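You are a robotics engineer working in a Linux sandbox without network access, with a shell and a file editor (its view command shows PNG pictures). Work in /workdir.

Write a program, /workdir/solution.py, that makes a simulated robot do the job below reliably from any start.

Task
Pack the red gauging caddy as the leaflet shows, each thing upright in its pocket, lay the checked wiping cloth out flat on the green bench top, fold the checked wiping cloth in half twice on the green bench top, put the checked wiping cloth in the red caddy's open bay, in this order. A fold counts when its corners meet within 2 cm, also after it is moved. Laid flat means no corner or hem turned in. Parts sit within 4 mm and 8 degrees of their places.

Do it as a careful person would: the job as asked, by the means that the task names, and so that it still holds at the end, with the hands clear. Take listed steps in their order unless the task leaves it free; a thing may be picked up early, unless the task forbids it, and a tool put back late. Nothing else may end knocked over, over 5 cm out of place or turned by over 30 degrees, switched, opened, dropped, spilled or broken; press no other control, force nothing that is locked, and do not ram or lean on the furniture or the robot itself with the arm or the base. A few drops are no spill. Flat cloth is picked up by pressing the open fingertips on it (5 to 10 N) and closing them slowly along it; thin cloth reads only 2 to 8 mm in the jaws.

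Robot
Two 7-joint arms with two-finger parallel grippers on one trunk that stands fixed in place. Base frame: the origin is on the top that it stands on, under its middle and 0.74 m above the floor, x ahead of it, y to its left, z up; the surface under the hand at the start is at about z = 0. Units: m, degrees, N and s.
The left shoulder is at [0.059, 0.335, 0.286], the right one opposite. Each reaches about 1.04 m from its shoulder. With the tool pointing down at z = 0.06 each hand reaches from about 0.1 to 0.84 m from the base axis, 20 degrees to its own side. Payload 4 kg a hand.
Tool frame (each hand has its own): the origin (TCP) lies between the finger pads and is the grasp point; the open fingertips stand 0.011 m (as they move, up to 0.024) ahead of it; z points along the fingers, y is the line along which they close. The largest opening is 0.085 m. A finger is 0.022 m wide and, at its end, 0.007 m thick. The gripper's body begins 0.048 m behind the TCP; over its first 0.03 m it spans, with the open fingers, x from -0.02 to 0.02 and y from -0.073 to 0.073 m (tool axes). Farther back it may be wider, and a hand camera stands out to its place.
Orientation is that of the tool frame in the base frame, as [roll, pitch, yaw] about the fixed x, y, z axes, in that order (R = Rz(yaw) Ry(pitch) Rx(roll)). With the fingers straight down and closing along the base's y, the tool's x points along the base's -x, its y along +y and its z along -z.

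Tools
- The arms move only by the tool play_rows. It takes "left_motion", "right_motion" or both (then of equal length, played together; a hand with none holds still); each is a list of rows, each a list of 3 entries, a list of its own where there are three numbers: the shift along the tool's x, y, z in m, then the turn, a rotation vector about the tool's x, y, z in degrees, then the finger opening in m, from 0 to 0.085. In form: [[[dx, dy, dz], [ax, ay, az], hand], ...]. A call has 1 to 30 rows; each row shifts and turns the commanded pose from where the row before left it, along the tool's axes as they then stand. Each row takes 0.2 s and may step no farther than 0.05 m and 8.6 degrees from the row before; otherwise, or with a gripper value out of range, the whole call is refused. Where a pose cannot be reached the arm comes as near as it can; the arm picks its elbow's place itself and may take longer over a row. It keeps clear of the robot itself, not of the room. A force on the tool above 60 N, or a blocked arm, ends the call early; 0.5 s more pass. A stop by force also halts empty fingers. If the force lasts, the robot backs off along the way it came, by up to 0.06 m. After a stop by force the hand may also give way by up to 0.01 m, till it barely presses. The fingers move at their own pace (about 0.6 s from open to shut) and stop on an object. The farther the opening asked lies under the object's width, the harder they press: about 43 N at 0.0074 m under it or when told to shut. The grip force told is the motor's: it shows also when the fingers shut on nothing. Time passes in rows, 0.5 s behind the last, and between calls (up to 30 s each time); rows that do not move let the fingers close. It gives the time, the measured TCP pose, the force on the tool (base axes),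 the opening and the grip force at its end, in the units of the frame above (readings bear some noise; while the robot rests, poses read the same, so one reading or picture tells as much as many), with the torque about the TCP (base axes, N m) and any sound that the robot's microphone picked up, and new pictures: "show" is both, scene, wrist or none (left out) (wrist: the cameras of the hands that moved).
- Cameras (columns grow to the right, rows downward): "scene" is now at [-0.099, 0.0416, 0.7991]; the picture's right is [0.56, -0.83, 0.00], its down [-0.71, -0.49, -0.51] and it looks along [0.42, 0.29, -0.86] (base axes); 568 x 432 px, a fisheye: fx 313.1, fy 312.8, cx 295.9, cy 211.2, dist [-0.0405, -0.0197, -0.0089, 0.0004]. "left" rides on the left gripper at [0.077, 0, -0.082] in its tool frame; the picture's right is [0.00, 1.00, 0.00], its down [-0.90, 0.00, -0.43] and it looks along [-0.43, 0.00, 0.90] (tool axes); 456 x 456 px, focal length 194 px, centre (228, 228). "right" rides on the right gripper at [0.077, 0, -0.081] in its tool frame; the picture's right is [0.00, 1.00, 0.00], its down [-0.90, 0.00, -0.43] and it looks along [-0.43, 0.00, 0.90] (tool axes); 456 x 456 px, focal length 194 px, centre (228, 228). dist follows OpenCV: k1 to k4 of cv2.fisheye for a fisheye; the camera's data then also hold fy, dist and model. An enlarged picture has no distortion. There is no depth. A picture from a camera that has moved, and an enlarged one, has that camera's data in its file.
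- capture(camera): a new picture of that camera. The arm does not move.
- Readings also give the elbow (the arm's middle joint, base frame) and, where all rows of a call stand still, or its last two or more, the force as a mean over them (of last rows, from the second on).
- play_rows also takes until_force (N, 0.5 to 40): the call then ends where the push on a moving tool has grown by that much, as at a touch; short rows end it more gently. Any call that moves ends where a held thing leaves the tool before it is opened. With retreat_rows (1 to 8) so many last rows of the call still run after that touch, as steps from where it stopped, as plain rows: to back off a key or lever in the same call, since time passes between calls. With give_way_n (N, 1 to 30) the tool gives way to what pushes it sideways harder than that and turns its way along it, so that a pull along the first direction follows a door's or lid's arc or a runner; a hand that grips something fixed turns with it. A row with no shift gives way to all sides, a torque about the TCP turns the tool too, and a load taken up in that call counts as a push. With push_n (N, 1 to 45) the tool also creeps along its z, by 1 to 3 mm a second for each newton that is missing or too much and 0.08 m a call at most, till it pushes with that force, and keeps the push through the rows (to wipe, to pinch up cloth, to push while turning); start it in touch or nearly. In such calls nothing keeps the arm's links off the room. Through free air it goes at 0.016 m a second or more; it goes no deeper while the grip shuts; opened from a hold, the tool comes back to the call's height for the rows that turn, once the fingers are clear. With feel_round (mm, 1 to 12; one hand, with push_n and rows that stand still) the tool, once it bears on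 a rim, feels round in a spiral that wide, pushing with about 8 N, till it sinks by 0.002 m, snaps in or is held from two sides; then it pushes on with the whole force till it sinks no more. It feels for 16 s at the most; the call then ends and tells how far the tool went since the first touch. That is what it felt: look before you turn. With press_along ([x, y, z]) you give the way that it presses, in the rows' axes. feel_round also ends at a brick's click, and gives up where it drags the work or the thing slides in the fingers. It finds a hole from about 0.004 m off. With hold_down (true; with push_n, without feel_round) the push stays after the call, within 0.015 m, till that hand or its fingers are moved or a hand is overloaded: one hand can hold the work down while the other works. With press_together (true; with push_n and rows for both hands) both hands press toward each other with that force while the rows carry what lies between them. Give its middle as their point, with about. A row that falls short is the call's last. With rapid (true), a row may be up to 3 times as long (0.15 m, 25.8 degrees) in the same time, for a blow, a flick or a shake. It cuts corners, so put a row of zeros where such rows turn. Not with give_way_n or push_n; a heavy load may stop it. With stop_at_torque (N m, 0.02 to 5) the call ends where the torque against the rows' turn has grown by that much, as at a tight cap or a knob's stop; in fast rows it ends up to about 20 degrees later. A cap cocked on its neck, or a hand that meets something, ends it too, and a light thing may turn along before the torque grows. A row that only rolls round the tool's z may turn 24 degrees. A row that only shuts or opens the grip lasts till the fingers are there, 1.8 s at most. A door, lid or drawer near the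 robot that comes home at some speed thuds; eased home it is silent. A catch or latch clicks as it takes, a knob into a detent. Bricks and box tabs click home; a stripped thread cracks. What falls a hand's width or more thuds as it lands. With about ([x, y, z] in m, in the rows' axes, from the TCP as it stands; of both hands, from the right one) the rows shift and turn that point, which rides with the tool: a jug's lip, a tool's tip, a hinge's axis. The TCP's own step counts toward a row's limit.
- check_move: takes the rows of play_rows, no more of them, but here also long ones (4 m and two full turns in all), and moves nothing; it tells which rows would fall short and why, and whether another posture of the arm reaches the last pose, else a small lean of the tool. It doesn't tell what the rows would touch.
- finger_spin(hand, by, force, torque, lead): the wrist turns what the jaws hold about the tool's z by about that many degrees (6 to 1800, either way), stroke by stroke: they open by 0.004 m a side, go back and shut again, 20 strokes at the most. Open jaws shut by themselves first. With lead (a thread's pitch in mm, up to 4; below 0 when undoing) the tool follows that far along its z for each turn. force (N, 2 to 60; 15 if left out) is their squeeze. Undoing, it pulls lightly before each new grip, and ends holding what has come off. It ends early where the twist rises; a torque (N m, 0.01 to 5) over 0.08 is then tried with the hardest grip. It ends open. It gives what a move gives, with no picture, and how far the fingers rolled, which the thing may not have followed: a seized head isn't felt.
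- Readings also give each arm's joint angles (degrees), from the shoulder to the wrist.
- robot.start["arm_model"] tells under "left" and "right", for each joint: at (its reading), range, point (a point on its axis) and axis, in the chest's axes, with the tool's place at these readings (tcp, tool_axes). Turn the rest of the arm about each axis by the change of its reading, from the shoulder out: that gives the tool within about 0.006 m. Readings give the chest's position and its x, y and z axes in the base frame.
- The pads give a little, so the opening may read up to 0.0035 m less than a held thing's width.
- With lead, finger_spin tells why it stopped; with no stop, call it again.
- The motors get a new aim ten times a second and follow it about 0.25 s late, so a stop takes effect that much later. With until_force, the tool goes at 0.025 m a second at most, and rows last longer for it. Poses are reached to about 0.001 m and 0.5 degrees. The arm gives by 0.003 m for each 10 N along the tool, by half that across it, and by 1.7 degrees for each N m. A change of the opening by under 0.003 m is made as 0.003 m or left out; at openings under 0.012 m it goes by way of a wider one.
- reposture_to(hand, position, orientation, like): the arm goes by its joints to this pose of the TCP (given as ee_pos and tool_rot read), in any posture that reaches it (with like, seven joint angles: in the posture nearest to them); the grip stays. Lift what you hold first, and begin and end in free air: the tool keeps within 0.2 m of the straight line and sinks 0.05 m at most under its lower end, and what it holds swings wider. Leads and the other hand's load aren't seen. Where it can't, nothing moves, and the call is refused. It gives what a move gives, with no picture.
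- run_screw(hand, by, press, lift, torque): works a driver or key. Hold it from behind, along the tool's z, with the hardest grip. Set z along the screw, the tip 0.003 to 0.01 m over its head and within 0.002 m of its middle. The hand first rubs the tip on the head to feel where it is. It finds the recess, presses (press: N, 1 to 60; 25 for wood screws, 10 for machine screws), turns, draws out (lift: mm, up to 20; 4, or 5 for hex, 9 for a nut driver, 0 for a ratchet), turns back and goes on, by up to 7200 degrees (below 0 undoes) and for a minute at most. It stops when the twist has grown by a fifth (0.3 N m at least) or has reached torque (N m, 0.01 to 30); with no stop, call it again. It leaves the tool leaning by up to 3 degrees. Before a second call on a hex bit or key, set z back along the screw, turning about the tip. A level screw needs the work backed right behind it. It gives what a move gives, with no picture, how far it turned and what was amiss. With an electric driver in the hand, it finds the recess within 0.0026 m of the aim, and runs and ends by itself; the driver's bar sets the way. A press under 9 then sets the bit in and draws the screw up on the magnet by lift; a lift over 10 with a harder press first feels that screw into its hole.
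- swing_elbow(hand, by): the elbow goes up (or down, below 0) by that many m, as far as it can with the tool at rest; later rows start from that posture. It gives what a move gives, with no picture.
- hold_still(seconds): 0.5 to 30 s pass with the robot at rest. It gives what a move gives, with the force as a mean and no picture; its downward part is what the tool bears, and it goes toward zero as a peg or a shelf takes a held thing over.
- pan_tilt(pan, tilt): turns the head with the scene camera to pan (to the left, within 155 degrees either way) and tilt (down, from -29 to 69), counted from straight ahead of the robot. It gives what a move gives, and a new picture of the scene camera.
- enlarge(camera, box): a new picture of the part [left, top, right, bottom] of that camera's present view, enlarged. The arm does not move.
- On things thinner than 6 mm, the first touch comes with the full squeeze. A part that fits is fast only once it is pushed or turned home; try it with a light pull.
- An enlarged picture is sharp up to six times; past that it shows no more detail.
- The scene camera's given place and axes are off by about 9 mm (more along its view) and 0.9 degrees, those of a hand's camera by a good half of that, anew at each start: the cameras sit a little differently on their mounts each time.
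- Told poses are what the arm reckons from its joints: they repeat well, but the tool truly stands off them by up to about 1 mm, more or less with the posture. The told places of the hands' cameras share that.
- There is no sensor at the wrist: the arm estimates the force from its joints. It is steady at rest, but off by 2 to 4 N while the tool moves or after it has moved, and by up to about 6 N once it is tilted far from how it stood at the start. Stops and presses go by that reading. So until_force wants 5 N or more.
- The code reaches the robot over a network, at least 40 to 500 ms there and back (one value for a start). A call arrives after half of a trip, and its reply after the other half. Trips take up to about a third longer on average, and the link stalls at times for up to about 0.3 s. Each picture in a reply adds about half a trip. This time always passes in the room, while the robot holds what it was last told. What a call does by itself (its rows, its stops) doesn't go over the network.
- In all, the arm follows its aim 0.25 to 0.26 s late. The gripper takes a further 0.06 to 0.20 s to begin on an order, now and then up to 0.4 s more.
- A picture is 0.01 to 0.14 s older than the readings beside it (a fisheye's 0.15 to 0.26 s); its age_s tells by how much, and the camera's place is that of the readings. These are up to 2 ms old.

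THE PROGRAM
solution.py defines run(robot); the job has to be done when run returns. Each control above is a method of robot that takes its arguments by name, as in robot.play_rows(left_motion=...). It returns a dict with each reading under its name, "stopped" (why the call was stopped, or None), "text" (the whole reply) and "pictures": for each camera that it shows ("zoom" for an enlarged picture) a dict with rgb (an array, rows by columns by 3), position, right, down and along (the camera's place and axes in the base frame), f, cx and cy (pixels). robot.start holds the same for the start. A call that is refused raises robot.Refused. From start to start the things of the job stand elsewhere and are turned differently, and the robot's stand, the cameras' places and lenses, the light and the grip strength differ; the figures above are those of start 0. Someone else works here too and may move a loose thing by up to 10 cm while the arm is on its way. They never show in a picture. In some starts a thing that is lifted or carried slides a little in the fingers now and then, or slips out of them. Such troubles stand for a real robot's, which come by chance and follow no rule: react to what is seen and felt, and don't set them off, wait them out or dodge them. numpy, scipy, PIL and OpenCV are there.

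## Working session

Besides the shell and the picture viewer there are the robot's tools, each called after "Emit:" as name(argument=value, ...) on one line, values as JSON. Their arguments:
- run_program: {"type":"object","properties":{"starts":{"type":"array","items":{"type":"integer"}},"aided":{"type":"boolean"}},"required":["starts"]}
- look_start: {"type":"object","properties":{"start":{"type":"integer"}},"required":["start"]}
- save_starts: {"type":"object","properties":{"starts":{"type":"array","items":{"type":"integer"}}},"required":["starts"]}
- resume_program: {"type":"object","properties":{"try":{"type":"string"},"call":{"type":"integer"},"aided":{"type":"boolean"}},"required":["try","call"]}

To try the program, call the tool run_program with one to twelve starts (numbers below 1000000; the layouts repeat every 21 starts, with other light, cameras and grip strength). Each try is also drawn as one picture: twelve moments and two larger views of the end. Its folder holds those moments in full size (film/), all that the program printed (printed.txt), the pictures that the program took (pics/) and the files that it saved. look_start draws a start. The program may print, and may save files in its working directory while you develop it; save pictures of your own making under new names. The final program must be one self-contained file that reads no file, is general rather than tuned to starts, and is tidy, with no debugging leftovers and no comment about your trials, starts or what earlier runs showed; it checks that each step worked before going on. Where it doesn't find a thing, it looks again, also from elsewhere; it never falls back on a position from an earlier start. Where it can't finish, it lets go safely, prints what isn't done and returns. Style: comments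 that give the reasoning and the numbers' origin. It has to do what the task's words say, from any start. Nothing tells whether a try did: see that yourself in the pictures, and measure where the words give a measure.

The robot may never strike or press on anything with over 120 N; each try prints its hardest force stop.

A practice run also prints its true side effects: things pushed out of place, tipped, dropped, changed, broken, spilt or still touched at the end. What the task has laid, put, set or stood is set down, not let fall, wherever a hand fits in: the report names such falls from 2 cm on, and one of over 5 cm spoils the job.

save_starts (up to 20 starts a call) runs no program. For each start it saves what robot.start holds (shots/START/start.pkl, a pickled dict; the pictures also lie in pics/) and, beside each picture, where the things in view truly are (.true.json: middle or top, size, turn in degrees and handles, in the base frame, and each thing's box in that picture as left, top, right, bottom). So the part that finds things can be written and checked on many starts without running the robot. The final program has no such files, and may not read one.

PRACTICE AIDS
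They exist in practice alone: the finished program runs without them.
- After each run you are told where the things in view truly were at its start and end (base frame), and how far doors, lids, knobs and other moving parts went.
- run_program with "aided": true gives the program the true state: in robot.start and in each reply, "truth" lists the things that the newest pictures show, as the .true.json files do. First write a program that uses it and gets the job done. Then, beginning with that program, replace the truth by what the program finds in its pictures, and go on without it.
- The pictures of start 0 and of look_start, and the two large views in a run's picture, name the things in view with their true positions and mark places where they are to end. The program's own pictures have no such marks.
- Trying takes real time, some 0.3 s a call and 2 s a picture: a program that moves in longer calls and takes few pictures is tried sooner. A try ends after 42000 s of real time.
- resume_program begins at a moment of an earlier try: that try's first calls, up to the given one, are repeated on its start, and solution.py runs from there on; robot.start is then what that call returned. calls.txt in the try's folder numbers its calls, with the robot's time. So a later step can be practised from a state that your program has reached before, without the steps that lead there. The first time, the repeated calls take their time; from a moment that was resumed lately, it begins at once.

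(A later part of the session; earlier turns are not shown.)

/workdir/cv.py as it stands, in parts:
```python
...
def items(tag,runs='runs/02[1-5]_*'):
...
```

```bash
cd /workdir; cat devc.py | head -80; cat x7.py
```

```text
# ---- cloth hooks
def C(): return np.array(DEV['cloth']['own_corners']) if 'cloth' in DEV else np.zeros((4, 3))
def uvz(p): return ','.join('%.0f' % (k * 1000) for k in np.asarray(p) @ BM.T)
def cl(tag):
    c = C(); t = DEV.get('cloth', {}); D = np.linalg.norm(c[:, None] - c[None], axis=2) * 1000
    if D.max() < 90: s = 'SPREAD %.0f (01 %.0f 02 %.0f 03 %.0f 12 %.0f 13 %.0f 23 %.0f)' % (D.max(), D[0, 1], D[0, 2], D[0, 3], D[1, 2], D[1, 3], D[2, 3])
    elif max(D[0, 3], D[1, 2]) < 90:
        e = unit(flat(c[0] + c[3] - c[1] - c[2])); d = left_of(e); s = 'PAIRS 2-1 %.0f,%.0f 3-0 %.0f,%.0f len %.0f' % (*(np.array([e, d]) @ (c[2] - c[1]) * 1000), *(np.array([e, d]) @ (c[3] - c[0]) * 1000), length(c[0] + c[3] - c[1] - c[2]) * 500)
    else: s = ''
    log('  CL', tag, s, ' '.join(uvz(p) for p in c), 'open', t.get('lies_open'), 'top', t.get('top_z'))
def after(owner, name, post, pre=None):
    f = getattr(owner, name)
    @functools.wraps(f)
    def g(*a, **k):
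        if pre: pre(*a, **k)
        r = f(*a, **k); post(r, *a, **k); return r
    setattr(owner, name, g)
def tagged(owner, *names):
    for name in names: after(owner, name, lambda *a, **k: None, lambda *a, name=name, **k: (DEV.__setitem__('tag', name), log('==', name)))
tagged(Spreader, 'spread'); tagged(Folder, 'fold_once', 'fold_again', 'stow')
after(Spreader, 'see_cloth', lambda v, s, c: (log('see #%d' % DEV['n'], 'area %.2f' % (v.area / SIDE ** 2), 'mid', uvz(v.middle), 'edge %.1f' % (s.room.bench.edge * 1000), 'byaw %.1f' % s.room.bench.yaw,
      'edge err %.1f' % (((s.room.bench.at(v.middle @ s.room.bench.u, s.room.bench.edge) @ BM.T)[1] - .289) * 1000)), cl('seen')))
def rect_log(p, v, size, yaws):
    if size != SHEET: log('  rect', uvz(p.at), 'yaw %.1f' % (p.yaw - 45), 'true in rect', ' '.join('%.0f,%.0f' % tuple(q[:2] * 1000) for q in p.local(C())))
after(ClothView, 'rectangle', rect_log)
after(ClothView, 'sheet', lambda p, v: log('  sheet', uvz(p.at), 'yaw %.1f' % (p.yaw - 45), 'true in sheet', ' '.join('%.0f,%.0f' % tuple(q[:2] * 1000) for q in p.local(C()))))
after(ClothView, 'fills', lambda r, v, p, size, *a: log('  fills', r, mm(v.shortfalls(p, size)), 'beyond %.1f' % (np.percentile(v.beyond(p, size), 98) * 1000)))
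after(ClothView, 'flaps', lambda r, v, p: log('  flaps', ['reach %.0f err %s' % (f.reach * 1000, mm(min((flat(f.tip - c) for c in C()), key=length)[:2])) for f in r]))
after(Spreader, 'pinch', lambda r, s, h, p, rot, w: log('  pinch', h, uvz(p), 'w %.1f' % (r * 1000)))
after(Spreader, 'slide', lambda r, s, p, line, legs, *a: log('  slide', uvz(p), [(uvz(q), round(float(t))) for q, t in legs]))
after(Spreader, 'turn_back', lambda *a: cl('turned')); after(Spreader, 'brush_out', lambda *a: cl('brushed'))
def hem_log(r, s, hand, sheet, sides, rot):
    if r is None: return log('  hem', hand, 'FAILED')
    r = [r]
    c = DEV['c0']; a, b = sorted(c, key=lambda q: q @ towards(sheet.yaw) * (1 if hand == 'left' else -1))[2:]
    log('  hem', hand, 'sides', sides, 'pinch - true middle', mm(((r[0] - (a + b) / 2) @ yawed(sheet.yaw))[:2]), 'hem len %.0f' % (length(a - b) * 1000), np.round(s.rig.last[hand + '_joint angles']))
after(Folder, 'pinch_hem', hem_log, lambda *a: DEV.__setitem__('c0', C()))
after(Folder, 'grip_overhang', lambda r, s, p, *a: (log('  overhang', uvz(p), 'w %.1f' % (s.rig.width('left') * 1000), r is not None, 'F', np.array(s.rig.last['left_ft_force']) @ BM.T, 'tip', uvz(s.rig.pose('left')[0] + s.rig.pose('left')[1][:, 2] * .024)), cl('gripped')))
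after(Folder, 'is_stowed', lambda r, s: (log('stowed', r), cl('END')))
_play = Rig.play
def play(self, rows, **k):
    w = DEV.get('worker'); ends = {}
    if w and DEV.get('tag') in ('spread', 'fold_once', 'fold_again', 'stow'):
        for hand, rs in rows.items():
            p, R = self.pose(hand); worst = (1, None)
            for sh, tu, op in rs:
                p = p + R @ sh; R = R @ Rotation.from_rotvec(tu, degrees=True).as_matrix(); b = hand_balls(op); m = p + b[:, :3] @ R.T
                room = w.room; gaps = {'leaflet': room.leaflet_gap(m)}
                if DEV['tag'] != 'stow': gaps['caddy'] = box_gap(m, room.caddy, CADDY_SIZE[0] / 2, CADDY_SIZE[1] / 2, CADDY_SIZE[2])
                for t in room.things: gaps[t.kind.name] = t.gap(m)
                for n, g in gaps.items():
                    if (g - b[:, 3]).min() < worst[0]: worst = ((g - b[:, 3]).min(), n)
            ends[hand] = p
            if worst[0] < .01: log('   NEAR', hand, worst[1], '%.0f' % (worst[0] * 1000))
    r = _play(self, rows, **k)
    if len(rows) == 2:
        cl('both')
        for hand in rows:
            e = self.pose(hand)[0] - ends[hand]
            if length(e) > .003: log('   SHORT2', hand, mm(e), np.round(self.last[hand + '_joint angles']), r)
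    return r
Rig.play = play
def spy(points):
    rig = DEV['rig']
    if 'wide' not in DEV: DEV['wide'] = rig.look('scene')
    rig.look_closely('scene', DEV['wide'], points)
trace(None, 'calibrate', 'locate_caddy'); trace(Packer, 'plan', 'take', 'put_in', 'is_seated')
_c = Packer.confirm
def confirm(self, thing, grip):
    e = truth_err(thing); r = _c(self, thing, grip); log('confirm', r, 'err before', mm(e), 'after', mm(truth_err(thing))); return r
Packer.confirm = confirm
_s = Worker.survey
def survey(self, **k):
    _s(self, **k); log('survey', [(t.kind.name[-6:], mm(truth_err(t))) for t in self.room.things if not t.packed], 'missing', [k.name for k in self.missing()], show(self.room.leaflet))
Worker.survey = survey
_p = Packer.put_in
def put_in(self, grip, step):
    log('  held w %.1f' % (self.rig.width(grip.hand) * 1000), 'aim', mm(grip.pose(self.seat(step), grip.putting)[0])); return _p(self, grip, step)
Packer.put_in = put_in
after(Rig, 'untwist', lambda r, s, h, p, rot: log('   untwist', h, DEV['q'], '>', np.round(s.last[h + '_joint angles']), s.is_at(h, p, .01)), lambda s, h, *a: DEV.__setitem__('q', np.round(s.last[h + '_joint angles'])))
def run(robot):
    rig = DEV['rig'] = Rig(Spy(robot)); w = DEV['worker'] = Job(rig)
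    for part in (w.do, w.finish):
        try: part()
        except GiveUp as e: log('GIVEUP', e)
        except Exception: log(traceback.format_exc())
    log('TODO', w.to_do, 'real', time.time() - T0)
```

```bash
cd /workdir; cmp solution.py final_064.py
```

```text
(no output)
```

Emit:
run_program(starts=[225,226,227,228,229,230,231,232,233,234,235,236], aided=false)

```text
start 225: the program ran to its end; ended at 551 s after 331 calls; force stops 0; side effects: none; picture: runs/065_start225/film.png
truly, at the start (base frame, m): dip bottle middle [0.144, 0.283, 0.048], turned -111.0 degrees; dip bottle middle [0.151, -0.139, 0.048], turned 76.0 degrees; dip tape middle [0.057, 0.176, 0.032], turned -18.0 degrees; water paste tub middle [0.194, 0.19, 0.026], turned 51.0 degrees; fuel paste tub middle [0.253, -0.045, 0.029], turned 27.0 degrees; dip weight middle [0.279, 0.136, 0.044], turned 41.0 degrees; safety torch middle [0.202, 0.045, 0.048], turned 47.0 degrees; cased thermometer middle [0.117, -0.018, 0.072], turned -135.0 degrees; checked wiping cloth middle [0.554, 0.628, 0.004], its own corners [[0.506, 0.661, 0.002], [0.352, 0.539, 0.014], [0.646, 0.631, 0.002], [0.755, 0.705, 0.001]], 70% lying open; green bench top top [0.403, 0.304, 0.0], turned -135.0 degrees; red caddy's open bay top [0.218, 0.425, 0.004], turned -135.0 degrees; leaflet middle [0.514, 0.1, 0.133], turned -138.0 degrees; gauging caddy middle [0.269, 0.375, 0.019], turned -135.0 degrees
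truly, at the end (base frame, m): dip bottle middle [0.367, 0.285, 0.056], turned 174.0 degrees; dip bottle middle [0.412, 0.329, 0.056], turned 151.0 degrees; dip tape middle [0.31, 0.232, 0.04], turned -134.0 degrees; water paste tub middle [0.36, 0.382, 0.034], turned 95.0 degrees; fuel paste tub middle [0.324, 0.346, 0.037], turned 82.0 degrees; dip weight middle [0.287, 0.317, 0.052], turned 87.0 degrees; safety torch middle [0.261, 0.284, 0.056], turned 137.0 degrees; cased thermometer middle [0.316, 0.283, 0.076], turned -60.0 degrees; checked wiping cloth middle [0.22, 0.428, 0.01], its own corners [[0.324, 0.43, 0.005], [0.318, 0.435, 0.011], [0.333, 0.433, 0.008], [0.331, 0.431, 0.007]], 28% lying open; green bench top top [0.403, 0.304, 0.0], turned -135.0 degrees; red caddy's open bay top [0.218, 0.425, 0.004], turned -135.0 degrees
The job is done.

start 226: the program ran to its end; ended at 600 s after 320 calls; force stops 0; side effects: none; picture: runs/065_start226/film.png
truly, at the start (base frame, m): dip bottle middle [0.032, 0.205, 0.048], turned -151.0 degrees; dip bottle middle [0.232, -0.05, 0.048], turned 80.0 degrees; dip tape middle [0.14, 0.284, 0.032], turned 1.0 degrees; water paste tub middle [0.085, 0.143, 0.026], turned -55.0 degrees; fuel paste tub middle [0.266, 0.14, 0.029], turned -77.0 degrees; dip weight middle [0.294, 0.071, 0.044], turned -30.0 degrees; safety torch middle [0.217, -0.158, 0.048], turned -101.0 degrees; cased thermometer middle [0.117, -0.018, 0.072], turned -135.0 degrees; checked wiping cloth middle [0.501, 0.638, 0.004], its own corners [[0.462, 0.682, 0.002], [0.283, 0.6, 0.014], [0.59, 0.621, 0.002], [0.714, 0.664, 0.001]], 69% lying open; green bench top top [0.403, 0.304, 0.0], turned -135.0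 degrees; red caddy's open bay top [0.218, 0.425, 0.004], turned -135.0 degrees; leaflet middle [0.572, 0.194, 0.133], turned -123.0 degrees; gauging caddy middle [0.269, 0.375, 0.019], turned -135.0 degrees
truly, at the end (base frame, m): dip bottle middle [0.367, 0.285, 0.056], turned -106.0 degrees; dip bottle middle [0.412, 0.328, 0.056], turned 140.0 degrees; dip tape middle [0.309, 0.232, 0.04], turned -135.0 degrees; water paste tub middle [0.36, 0.383, 0.034], turned 25.0 degrees; fuel paste tub middle [0.324, 0.346, 0.037], turned 29.0 degrees; dip weight middle [0.287, 0.317, 0.052], turned 30.0 degrees; safety torch middle [0.26, 0.285, 0.056], turned 4.0 degrees; cased thermometer middle [0.316, 0.284, 0.076], turned -60.0 degrees; checked wiping cloth middle [0.219, 0.425, 0.009], its own corners [[0.323, 0.429, 0.005], [0.319, 0.436, 0.012], [0.331, 0.428, 0.007], [0.328, 0.435, 0.006]], 26% lying open; green bench top top [0.403, 0.304, 0.0], turned -135.0 degrees; red caddy's open bay top [0.219, 0.425, 0.004], turned -135.0 degrees
The job is done.

start 227: the program ran to its end; ended at 673 s after 382 calls; force stops 0; side effects: none; picture: runs/065_start227/film.png
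truly, at the start (base frame, m): dip bottle middle [0.254, 0.161, 0.048], turned -105.0 degrees; dip bottle middle [0.131, 0.076, 0.048], turned 149.0 degrees; dip tape middle [0.229, -0.015, 0.032], turned 49.0 degrees; water paste tub middle [0.11, 0.185, 0.026], turned -101.0 degrees; fuel paste tub middle [0.192, 0.121, 0.029], turned -144.0 degrees; dip weight middle [0.142, 0.275, 0.044], turned -171.0 degrees; safety torch middle [0.13, -0.147, 0.048], turned -151.0 degrees; cased thermometer middle [0.117, -0.018, 0.072], turned -135.0 degrees; checked wiping cloth middle [0.515, 0.634, 0.004], its own corners [[0.467, 0.667, 0.002], [0.315, 0.542, 0.014], [0.606, 0.639, 0.002], [0.714, 0.715, 0.001]], 70% lying open; green bench top top [0.403, 0.304, 0.0], turned -135.0 degrees; red caddy's open bay top [0.218, 0.425, 0.004], turned -135.0 degrees; leaflet middle [0.524, 0.15, 0.133], turned -139.0 degrees; gauging caddy middle [0.269, 0.375, 0.019], turned -135.0 degrees
truly, at the end (base frame, m): dip bottle middle [0.412, 0.327, 0.056], turned -61.0 degrees; dip bottle middle [0.367, 0.284, 0.056], turned -151.0 degrees; dip tape middle [0.309, 0.232, 0.04], turned 45.0 degrees; water paste tub middle [0.361, 0.382, 0.034], turned 34.0 degrees; fuel paste tub middle [0.324, 0.346, 0.037], turned -24.0 degrees; dip weight middle [0.288, 0.317, 0.052], turned -112.0 degrees; safety torch middle [0.261, 0.285, 0.056], turned 116.0 degrees; cased thermometer middle [0.316, 0.283, 0.076], turned -150.0 degrees; checked wiping cloth middle [0.218, 0.428, 0.009], its own corners [[0.319, 0.428, 0.005], [0.319, 0.432, 0.012], [0.332, 0.43, 0.007], [0.327, 0.431, 0.006]], 28% lying open; green bench top top [0.403, 0.304, 0.0], turned -135.0 degrees; red caddy's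 open bay top [0.218, 0.425, 0.004], turned -135.0 degrees
The job is done.

start 228: the program ran to its end; ended at 650 s after 331 calls; force stops 0; side effects: none; picture: runs/065_start228/film.png
truly, at the start (base frame, m): dip bottle middle [0.041, 0.16, 0.048], turned 38.0 degrees; dip bottle middle [0.192, -0.09, 0.048], turned 118.0 degrees; dip tape middle [0.125, 0.218, 0.032], turned 89.0 degrees; water paste tub middle [0.137, 0.08, 0.026], turned 14.0 degrees; fuel paste tub middle [0.235, 0.012, 0.029], turned -79.0 degrees; dip weight middle [0.058, 0.053, 0.044], turned 1.0 degrees; safety torch middle [0.219, 0.145, 0.048], turned 135.0 degrees; cased thermometer middle [0.117, -0.018, 0.072], turned -135.0 degrees; checked wiping cloth middle [0.558, 0.614, 0.004], its own corners [[0.515, 0.654, 0.002], [0.345, 0.554, 0.014], [0.649, 0.605, 0.002], [0.767, 0.662, 0.001]], 70% lying open; green bench top top [0.403, 0.304, 0.0], turned -135.0 degrees; red caddy's open bay top [0.218, 0.425, 0.004], turned -135.0 degrees; leaflet middle [0.472, 0.167, 0.133], turned -133.0 degrees; gauging caddy middle [0.269, 0.375, 0.019], turned -135.0 degrees
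truly, at the end (base frame, m): dip bottle middle [0.367, 0.283, 0.056], turned 130.0 degrees; dip bottle middle [0.411, 0.328, 0.056], turned -166.0 degrees; dip tape middle [0.31, 0.23, 0.04], turned 44.0 degrees; water paste tub middle [0.36, 0.382, 0.034], turned 74.0 degrees; fuel paste tub middle [0.323, 0.343, 0.037], turned 26.0 degrees; dip weight middle [0.286, 0.316, 0.052], turned 108.0 degrees; safety torch middle [0.26, 0.283, 0.056], turned 135.0 degrees; cased thermometer middle [0.316, 0.282, 0.076], turned -150.0 degrees; checked wiping cloth middle [0.219, 0.422, 0.009], its own corners [[0.323, 0.423, 0.005], [0.32, 0.434, 0.011], [0.331, 0.427, 0.008], [0.326, 0.429, 0.006]], 26% lying open; green bench top top [0.403, 0.304, 0.0], turned -135.0 degrees; red caddy's open bay top [0.218, 0.423, 0.004], turned -135.0 degrees
The job is done.

start 229: the program ran to its end; ended at 529 s after 300 calls; force stops 0; side effects: none; picture: runs/065_start229/film.png
truly, at the start (base frame, m): dip bottle middle [0.166, 0.055, 0.048], turned 125.0 degrees; dip bottle middle [0.173, -0.113, 0.048], turned 146.0 degrees; dip tape middle [0.14, 0.213, 0.032], turned -45.0 degrees; water paste tub middle [0.203, 0.203, 0.026], turned -59.0 degrees; fuel paste tub middle [0.267, 0.016, 0.029], turned 100.0 degrees; dip weight middle [0.337, 0.11, 0.044], turned 24.0 degrees; safety torch middle [0.075, 0.231, 0.048], turned -97.0 degrees; cased thermometer middle [0.117, -0.018, 0.072], turned -135.0 degrees; checked wiping cloth middle [0.521, 0.634, 0.004], its own corners [[0.469, 0.662, 0.002], [0.33, 0.522, 0.014], [0.611, 0.647, 0.002], [0.711, 0.733, 0.001]], 69% lying open; green bench top top [0.403, 0.304, 0.0], turned -135.0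 degrees; red caddy's open bay top [0.218, 0.425, 0.004], turned -135.0 degrees; leaflet middle [0.555, 0.248, 0.133], turned -133.0 degrees; gauging caddy middle [0.269, 0.375, 0.019], turned -135.0 degrees
truly, at the end (base frame, m): dip bottle middle [0.368, 0.284, 0.056], turned -160.0 degrees; dip bottle middle [0.412, 0.328, 0.056], turned -139.0 degrees; dip tape middle [0.31, 0.232, 0.04], turned -134.0 degrees; water paste tub middle [0.361, 0.382, 0.034], turned -13.0 degrees; fuel paste tub middle [0.325, 0.345, 0.037], turned -140.0 degrees; dip weight middle [0.287, 0.317, 0.052], turned 144.0 degrees; safety torch middle [0.261, 0.284, 0.056], turned 8.0 degrees; cased thermometer middle [0.316, 0.283, 0.076], turned -60.0 degrees; checked wiping cloth middle [0.222, 0.431, 0.011], its own corners [[0.327, 0.421, 0.005], [0.317, 0.425, 0.011], [0.327, 0.42, 0.008], [0.333, 0.426, 0.007]], 24% lying open; green bench top top [0.403, 0.304, 0.0], turned -135.0 degrees; red caddy's open bay top [0.219, 0.425, 0.004], turned -135.0 degrees
The job is done.

start 230: the program ran to its end; ended at 537 s after 334 calls; force stops 0; side effects: none; picture: runs/065_start230/film.png
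truly, at the start (base frame, m): dip bottle middle [0.288, -0.087, 0.048], turned 45.0 degrees; dip bottle middle [0.241, -0.032, 0.048], turned -39.0 degrees; dip tape middle [0.276, 0.138, 0.032], turned -13.0 degrees; water paste tub middle [0.211, 0.216, 0.026], turned 57.0 degrees; fuel paste tub middle [0.177, 0.049, 0.029], turned -161.0 degrees; dip weight middle [0.126, 0.237, 0.044], turned 69.0 degrees; safety torch middle [0.13, 0.105, 0.048], turned 17.0 degrees; cased thermometer middle [0.117, -0.018, 0.072], turned -135.0 degrees; checked wiping cloth middle [0.528, 0.59, 0.004], its own corners [[0.486, 0.631, 0.002], [0.315, 0.532, 0.014], [0.619, 0.58, 0.002], [0.738, 0.635, 0.001]], 69% lying open; green bench top top [0.403, 0.304, 0.0], turned -135.0 degrees; red caddy's open bay top [0.218, 0.425, 0.004], turned -135.0 degrees; gauging caddy middle [0.269, 0.375, 0.019], turned -135.0 degrees; leaflet middle [0.545, 0.137, 0.133], turned -130.0 degrees
truly, at the end (base frame, m): dip bottle middle [0.411, 0.327, 0.056], turned 105.0 degrees; dip bottle middle [0.367, 0.284, 0.056], turned 36.0 degrees; dip tape middle [0.31, 0.231, 0.04], turned 45.0 degrees; water paste tub middle [0.361, 0.381, 0.034], turned 103.0 degrees; fuel paste tub middle [0.324, 0.344, 0.037], turned -25.0 degrees; dip weight middle [0.287, 0.316, 0.052], turned 144.0 degrees; safety torch middle [0.26, 0.284, 0.056], turned 107.0 degrees; cased thermometer middle [0.316, 0.283, 0.076], turned -46.0 degrees; checked wiping cloth middle [0.22, 0.423, 0.009], its own corners [[0.325, 0.429, 0.005], [0.319, 0.432, 0.01], [0.331, 0.428, 0.006], [0.328, 0.436, 0.005]], 26% lying open; green bench top top [0.403, 0.304, 0.0], turned -135.0 degrees; red caddy's open bay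 top [0.218, 0.425, 0.004], turned -135.0 degrees
The job is done.

start 231: the program ran to its end; ended at 492 s after 312 calls; force stops 0; side effects: none; picture: runs/065_start231/film.png
truly, at the start (base frame, m): dip bottle middle [0.298, 0.128, 0.048], turned -137.0 degrees; dip bottle middle [0.243, 0.079, 0.048], turned -117.0 degrees; dip tape middle [0.052, 0.214, 0.032], turned -108.0 degrees; water paste tub middle [0.218, -0.088, 0.026], turned 87.0 degrees; fuel paste tub middle [0.141, 0.153, 0.029], turned -145.0 degrees; dip weight middle [0.173, 0.233, 0.044], turned -79.0 degrees; safety torch middle [0.194, 0.035, 0.048], turned 150.0 degrees; cased thermometer middle [0.117, -0.018, 0.072], turned -135.0 degrees; checked wiping cloth middle [0.543, 0.629, 0.004], its own corners [[0.5, 0.668, 0.002], [0.331, 0.567, 0.014], [0.634, 0.62, 0.002], [0.752, 0.679, 0.001]], 69% lying open; green bench top top [0.403, 0.304, 0.0], turned -135.0 degrees; red caddy's open bay top [0.218, 0.425, 0.004], turned -135.0 degrees; leaflet middle [0.519, 0.106, 0.133], turned -142.0 degrees; gauging caddy middle [0.269, 0.375, 0.019], turned -135.0 degrees
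truly, at the end (base frame, m): dip bottle middle [0.367, 0.285, 0.056], turned -92.0 degrees; dip bottle middle [0.411, 0.329, 0.056], turned -56.0 degrees; dip tape middle [0.31, 0.231, 0.04], turned -135.0 degrees; water paste tub middle [0.36, 0.382, 0.034], turned 162.0 degrees; fuel paste tub middle [0.323, 0.345, 0.037], turned -25.0 degrees; dip weight middle [0.288, 0.317, 0.052], turned -18.0 degrees; safety torch middle [0.261, 0.284, 0.056], turned -120.0 degrees; cased thermometer middle [0.316, 0.284, 0.076], turned -60.0 degrees; checked wiping cloth middle [0.22, 0.424, 0.009], its own corners [[0.325, 0.431, 0.005], [0.318, 0.436, 0.011], [0.33, 0.433, 0.006], [0.327, 0.438, 0.005]], 27% lying open; green bench top top [0.403, 0.304, 0.0], turned -135.0 degrees; red caddy's open bay top [0.218, 0.425, 0.004], turned -135.0 degrees
The job is done.

start 232: the program ran to its end; ended at 616 s after 329 calls; force stops 0; side effects: none; picture: runs/065_start232/film.png
truly, at the start (base frame, m): dip bottle middle [0.311, 0.118, 0.048], turned -59.0 degrees; dip bottle middle [0.179, -0.044, 0.048], turned -111.0 degrees; dip tape middle [0.153, 0.183, 0.032], turned 154.0 degrees; water paste tub middle [0.243, 0.081, 0.026], turned 42.0 degrees; fuel paste tub middle [0.04, 0.237, 0.029], turned -153.0 degrees; dip weight middle [0.225, 0.148, 0.044], turned -175.0 degrees; safety torch middle [0.179, 0.099, 0.048], turned 155.0 degrees; cased thermometer middle [0.117, -0.018, 0.072], turned -135.0 degrees; checked wiping cloth middle [0.512, 0.63, 0.004], its own corners [[0.464, 0.663, 0.002], [0.312, 0.537, 0.014], [0.604, 0.635, 0.002], [0.711, 0.711, 0.001]], 69% lying open; green bench top top [0.403, 0.304, 0.0],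 turned -135.0 degrees; red caddy's open bay top [0.218, 0.425, 0.004], turned -135.0 degrees; leaflet middle [0.533, 0.13, 0.133], turned -134.0 degrees; gauging caddy middle [0.269, 0.375, 0.019], turned -135.0 degrees
truly, at the end (base frame, m): dip bottle middle [0.412, 0.328, 0.056], turned -14.0 degrees; dip bottle middle [0.367, 0.284, 0.056], turned -36.0 degrees; dip tape middle [0.31, 0.232, 0.04], turned 44.0 degrees; water paste tub middle [0.361, 0.381, 0.034], turned 78.0 degrees; fuel paste tub middle [0.324, 0.344, 0.037], turned -18.0 degrees; dip weight middle [0.287, 0.317, 0.052], turned -130.0 degrees; safety torch middle [0.261, 0.284, 0.056], turned -116.0 degrees; cased thermometer middle [0.316, 0.283, 0.076], turned -60.0 degrees; checked wiping cloth middle [0.224, 0.423, 0.009], its own corners [[0.332, 0.425, 0.005], [0.325, 0.431, 0.01], [0.336, 0.423, 0.006], [0.329, 0.433, 0.006]], 27% lying open; green bench top top [0.403, 0.304, 0.0], turned -135.0 degrees; red caddy's open bay top [0.218, 0.425, 0.004], turned -135.0 degrees
The job is done.

start 233: the program ran to its end; ended at 484 s after 303 calls; force stops 0; side effects: none; picture: runs/065_start233/film.png
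truly, at the start (base frame, m): dip bottle middle [0.305, 0.135, 0.048], turned -130.0 degrees; dip bottle middle [0.101, 0.233, 0.048], turned -79.0 degrees; dip tape middle [0.121, 0.073, 0.032], turned 85.0 degrees; water paste tub middle [0.2, 0.139, 0.026], turned 61.0 degrees; fuel paste tub middle [0.194, 0.004, 0.029], turned -86.0 degrees; dip weight middle [0.23, 0.082, 0.044], turned 33.0 degrees; safety torch middle [0.261, -0.026, 0.048], turned 18.0 degrees; cased thermometer middle [0.117, -0.018, 0.072], turned -135.0 degrees; checked wiping cloth middle [0.519, 0.596, 0.004], its own corners [[0.47, 0.629, 0.002], [0.317, 0.506, 0.014], [0.61, 0.599, 0.002], [0.719, 0.673, 0.001]], 69% lying open; green bench top top [0.403, 0.304, 0.0], turned -135.0 degrees; red caddy's open bay top [0.218, 0.425, 0.004], turned -135.0 degrees; leaflet middle [0.489, 0.114, 0.133], turned -136.0 degrees; gauging caddy middle [0.269, 0.375, 0.019], turned -135.0 degrees
truly, at the end (base frame, m): dip bottle middle [0.412, 0.327, 0.056], turned -88.0 degrees; dip bottle middle [0.368, 0.284, 0.056], turned -94.0 degrees; dip tape middle [0.31, 0.231, 0.04], turned 46.0 degrees; water paste tub middle [0.36, 0.381, 0.034], turned 121.0 degrees; fuel paste tub middle [0.324, 0.346, 0.037], turned 43.0 degrees; dip weight middle [0.287, 0.316, 0.052], turned 120.0 degrees; safety torch middle [0.261, 0.284, 0.056], turned 37.0 degrees; cased thermometer middle [0.316, 0.283, 0.076], turned -150.0 degrees; checked wiping cloth middle [0.222, 0.424, 0.009], its own corners [[0.329, 0.43, 0.005], [0.319, 0.43, 0.011], [0.331, 0.428, 0.008], [0.332, 0.432, 0.007]], 26% lying open; green bench top top [0.403, 0.304, 0.0], turned -135.0 degrees; red caddy's open bay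 top [0.218, 0.425, 0.004], turned -135.0 degrees
The job is done.

start 234: the simulator could not run this start; take another

start 235: the program ran to its end; ended at 507 s after 310 calls; force stops 0; side effects: none; picture: runs/065_start235/film.png
truly, at the start (base frame, m): dip bottle middle [0.115, 0.092, 0.048], turned 76.0 degrees; dip bottle middle [0.188, 0.162, 0.048], turned 27.0 degrees; dip tape middle [-0.004, 0.152, 0.032], turned -93.0 degrees; water paste tub middle [0.192, -0.087, 0.026], turned 45.0 degrees; fuel paste tub middle [0.182, 0.045, 0.029], turned -81.0 degrees; dip weight middle [0.28, 0.075, 0.044], turned 96.0 degrees; safety torch middle [0.114, 0.245, 0.048], turned 115.0 degrees; cased thermometer middle [0.117, -0.018, 0.072], turned -135.0 degrees; checked wiping cloth middle [0.536, 0.587, 0.004], its own corners [[0.488, 0.621, 0.002], [0.333, 0.5, 0.014], [0.628, 0.589, 0.002], [0.737, 0.661, 0.001]], 70% lying open; green bench top top [0.403, 0.304, 0.0], turned -135.0 degrees; red caddy's open bay top [0.218, 0.425, 0.004], turned -135.0 degrees; leaflet middle [0.548, 0.133, 0.133], turned -139.0 degrees; gauging caddy middle [0.269, 0.375, 0.019], turned -135.0 degrees
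truly, at the end (base frame, m): dip bottle middle [0.411, 0.328, 0.056], turned 151.0 degrees; dip bottle middle [0.368, 0.284, 0.056], turned 102.0 degrees; dip tape middle [0.309, 0.232, 0.04], turned -136.0 degrees; water paste tub middle [0.361, 0.382, 0.034], turned 136.0 degrees; fuel paste tub middle [0.324, 0.345, 0.037], turned 54.0 degrees; dip weight middle [0.288, 0.317, 0.052], turned 171.0 degrees; safety torch middle [0.261, 0.284, 0.056], turned -161.0 degrees; cased thermometer middle [0.317, 0.283, 0.076], turned -59.0 degrees; checked wiping cloth middle [0.478, 0.568, 0.006], its own corners [[0.574, 0.559, 0.008], [0.583, 0.578, 0.001], [0.594, 0.579, 0.007], [0.581, 0.56, 0.006]], 28% lying open; red caddy's open bay top [0.218, 0.425, 0.004], turned -135.0 degrees
Stopped: the cloth's second fold is not neat.
Not done: fold the cloth twice; put the cloth in the bay.

start 236: the program ran to its end; ended at 509 s after 298 calls; force stops 0; side effects: none; picture: runs/065_start236/film.png
truly, at the start (base frame, m): dip bottle middle [0.047, 0.226, 0.048], turned 64.0 degrees; dip bottle middle [0.147, 0.234, 0.048], turned -48.0 degrees; dip tape middle [0.094, 0.08, 0.032], turned 100.0 degrees; water paste tub middle [0.1, 0.177, 0.026], turned -28.0 degrees; fuel paste tub middle [0.273, 0.131, 0.029], turned 75.0 degrees; dip weight middle [0.194, 0.18, 0.044], turned -113.0 degrees; safety torch middle [0.227, 0.012, 0.048], turned -49.0 degrees; cased thermometer middle [0.117, -0.018, 0.072], turned -135.0 degrees; checked wiping cloth middle [0.508, 0.621, 0.004], its own corners [[0.455, 0.645, 0.002], [0.327, 0.494, 0.014], [0.597, 0.643, 0.002], [0.69, 0.735, 0.001]], 69% lying open; green bench top top [0.403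, 0.304, 0.0], turned -135.0 degrees; red caddy's open bay top [0.218, 0.425, 0.004], turned -135.0 degrees; leaflet middle [0.581, 0.189, 0.133], turned -135.0 degrees; gauging caddy middle [0.269, 0.375, 0.019], turned -135.0 degrees
truly, at the end (base frame, m): dip bottle middle [0.368, 0.285, 0.056], turned 33.0 degrees; dip bottle middle [0.411, 0.328, 0.056], turned -2.0 degrees; dip tape middle [0.309, 0.232, 0.04], turned 45.0 degrees; water paste tub middle [0.361, 0.382, 0.034], turned 107.0 degrees; fuel paste tub middle [0.324, 0.345, 0.037], turned 180.0 degrees; dip weight middle [0.286, 0.317, 0.052], turned -54.0 degrees; safety torch middle [0.261, 0.284, 0.056], turned 40.0 degrees; cased thermometer middle [0.316, 0.283, 0.076], turned -59.0 degrees; checked wiping cloth middle [0.219, 0.425, 0.009], its own corners [[0.325, 0.428, 0.005], [0.316, 0.436, 0.011], [0.329, 0.432, 0.008], [0.329, 0.432, 0.007]], 27% lying open; green bench top top [0.403, 0.304, 0.0], turned -135.0 degrees; red caddy's open bay top [0.218, 0.425, 0.004], turned -135.0 degrees
The job is done.
```

```bash
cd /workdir
cat > /tmp/c.py <<'EOF'
import numpy as np, itertools
C={225:[[0.324, 0.43, 0.005], [0.318, 0.435, 0.011], [0.333, 0.433, 0.008], [0.331, 0.431, 0.007]],
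226:[[0.323, 0.429, 0.005], [0.319, 0.436, 0.012], [0.331, 0.428, 0.007], [0.328, 0.435, 0.006]],
227:[[0.319, 0.428, 0.005], [0.319, 0.432, 0.012], [0.332, 0.43, 0.007], [0.327, 0.431, 0.006]],
228:[[0.323, 0.423, 0.005], [0.32, 0.434, 0.011], [0.331, 0.427, 0.008], [0.326, 0.429, 0.006]],
229:[[0.327, 0.421, 0.005], [0.317, 0.425, 0.011], [0.327, 0.42, 0.008], [0.333, 0.426, 0.007]],
230:[[0.325, 0.429, 0.005], [0.319, 0.432, 0.01], [0.331, 0.428, 0.006], [0.328, 0.436, 0.005]],
231:[[0.325, 0.431, 0.005], [0.318, 0.436, 0.011], [0.33, 0.433, 0.006], [0.327, 0.438, 0.005]],
232:[[0.332, 0.425, 0.005], [0.325, 0.431, 0.01], [0.336, 0.423, 0.006], [0.329, 0.433, 0.006]],
233:[[0.329, 0.43, 0.005], [0.319, 0.43, 0.011], [0.331, 0.428, 0.008], [0.332, 0.432, 0.007]],
235:[[0.574, 0.559, 0.008], [0.583, 0.578, 0.001], [0.594, 0.579, 0.007], [0.581, 0.56, 0.006]],
236:[[0.325, 0.428, 0.005], [0.316, 0.436, 0.011], [0.329, 0.432, 0.008], [0.329, 0.432, 0.007]]}
for k,c in C.items():
    c=np.array(c); print(k, round(1000*max(np.linalg.norm(a-b) for a,b in itertools.combinations(c,2)),1), end='; ')
EOF
python /tmp/c.py; echo; for s in 225 226 227 228 229 230 231 232 233 235 236; do echo $s scene pics $(ls runs/065_start$s/pics | grep -c scene.png); done; ls runs/065_start235/pics | grep png | sort -n | tail -36 | tr '\n' ' '; tail -75 runs/065_start235/calls.txt | tr '\n' ';'
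```

```text
225 15.4; 226 15.3; 227 14.1; 228 13.4; 229 16.5; 230 13.3; 231 13.3; 232 14.2; 233 13.7; 235 28.3; 236 14.2; 
225 scene pics 6
226 scene pics 6
227 scene pics 8
228 scene pics 6
229 scene pics 4
230 scene pics 6
231 scene pics 4
232 scene pics 6
233 scene pics 4
235 scene pics 6
236 scene pics 4
217_left.png 218_zoom.png 225_left.png 226_zoom.png 229_left.png 230_zoom.png 238_left.png 239_zoom.png 244_left.png 245_zoom.png 247_left.png 248_zoom.png 250_left.png 251_zoom.png 259_left.png 260_zoom.png 276_left.png 277_zoom.png 283_left.png 284_zoom.png 291_left.png 292_zoom.png 300_left.png 301_zoom.png 303_left.png 304_zoom.png 311_right.png 312_zoom.png 317_right.png 318_zoom.png 327_left.png 328_zoom.png 336_left.png 337_zoom.png 347_left.png 348_zoom.png 236 361.0 s play_rows;237 361.9 s play_rows;238 363.2 s play_rows;239 365.6 s play_rows;240 366.5 s play_rows;241 370.2 s play_rows;242 370.2 s capture;243 370.4 s enlarge;244 373.8 s play_rows;245 374.6 s play_rows;246 377.8 s play_rows;247 381.5 s play_rows;248 381.6 s capture;249 381.8 s enlarge;250 384.9 s play_rows;251 385.6 s play_rows;252 386.9 s play_rows;253 388.1 s play_rows;254 389.1 s play_rows;255 391.9 s play_rows;256 392.0 s capture;257 392.1 s enlarge;258 394.5 s play_rows;259 395.4 s play_rows;260 396.7 s play_rows;261 398.1 s play_rows;262 399.1 s play_rows;263 401.4 s play_rows;264 401.5 s capture;265 401.6 s enlarge;266 404.0 s play_rows;267 404.1 s capture;268 404.2 s enlarge;269 406.3 s play_rows;270 407.3 s play_rows;271 408.7 s play_rows;272 416.1 s play_rows;273 421.1 s play_rows;274 421.2 s capture;275 421.3 s enlarge;276 424.0 s play_rows;277 424.8 s play_rows;278 426.3 s play_rows;279 434.1 s play_rows;280 434.2 s capture;281 434.4 s enlarge;282 437.9 s play_rows;283 444.2 s play_rows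;284 445.6 s play_rows;285 448.2 s play_rows;286 451.6 s play_rows;287 457.4 s play_rows;288 460.4 s play_rows;289 460.6 s capture;290 460.7 s enlarge;291 465.1 s play_rows;292 466.0 s play_rows;293 467.4 s play_rows;294 472.6 s play_rows;295 473.6 s play_rows;296 475.8 s play_rows;297 475.8 s capture;298 476.0 s enlarge;299 480.3 s play_rows;300 481.9 s play_rows;301 482.9 s play_rows;302 485.0 s play_rows;303 491.6 s play_rows;304 494.6 s play_rows;305 497.3 s play_rows;306 499.9 s play_rows;307 500.0 s capture;308 500.1 s enlarge;309 503.3 s play_rows;310 506.5 s reposture_to;
```

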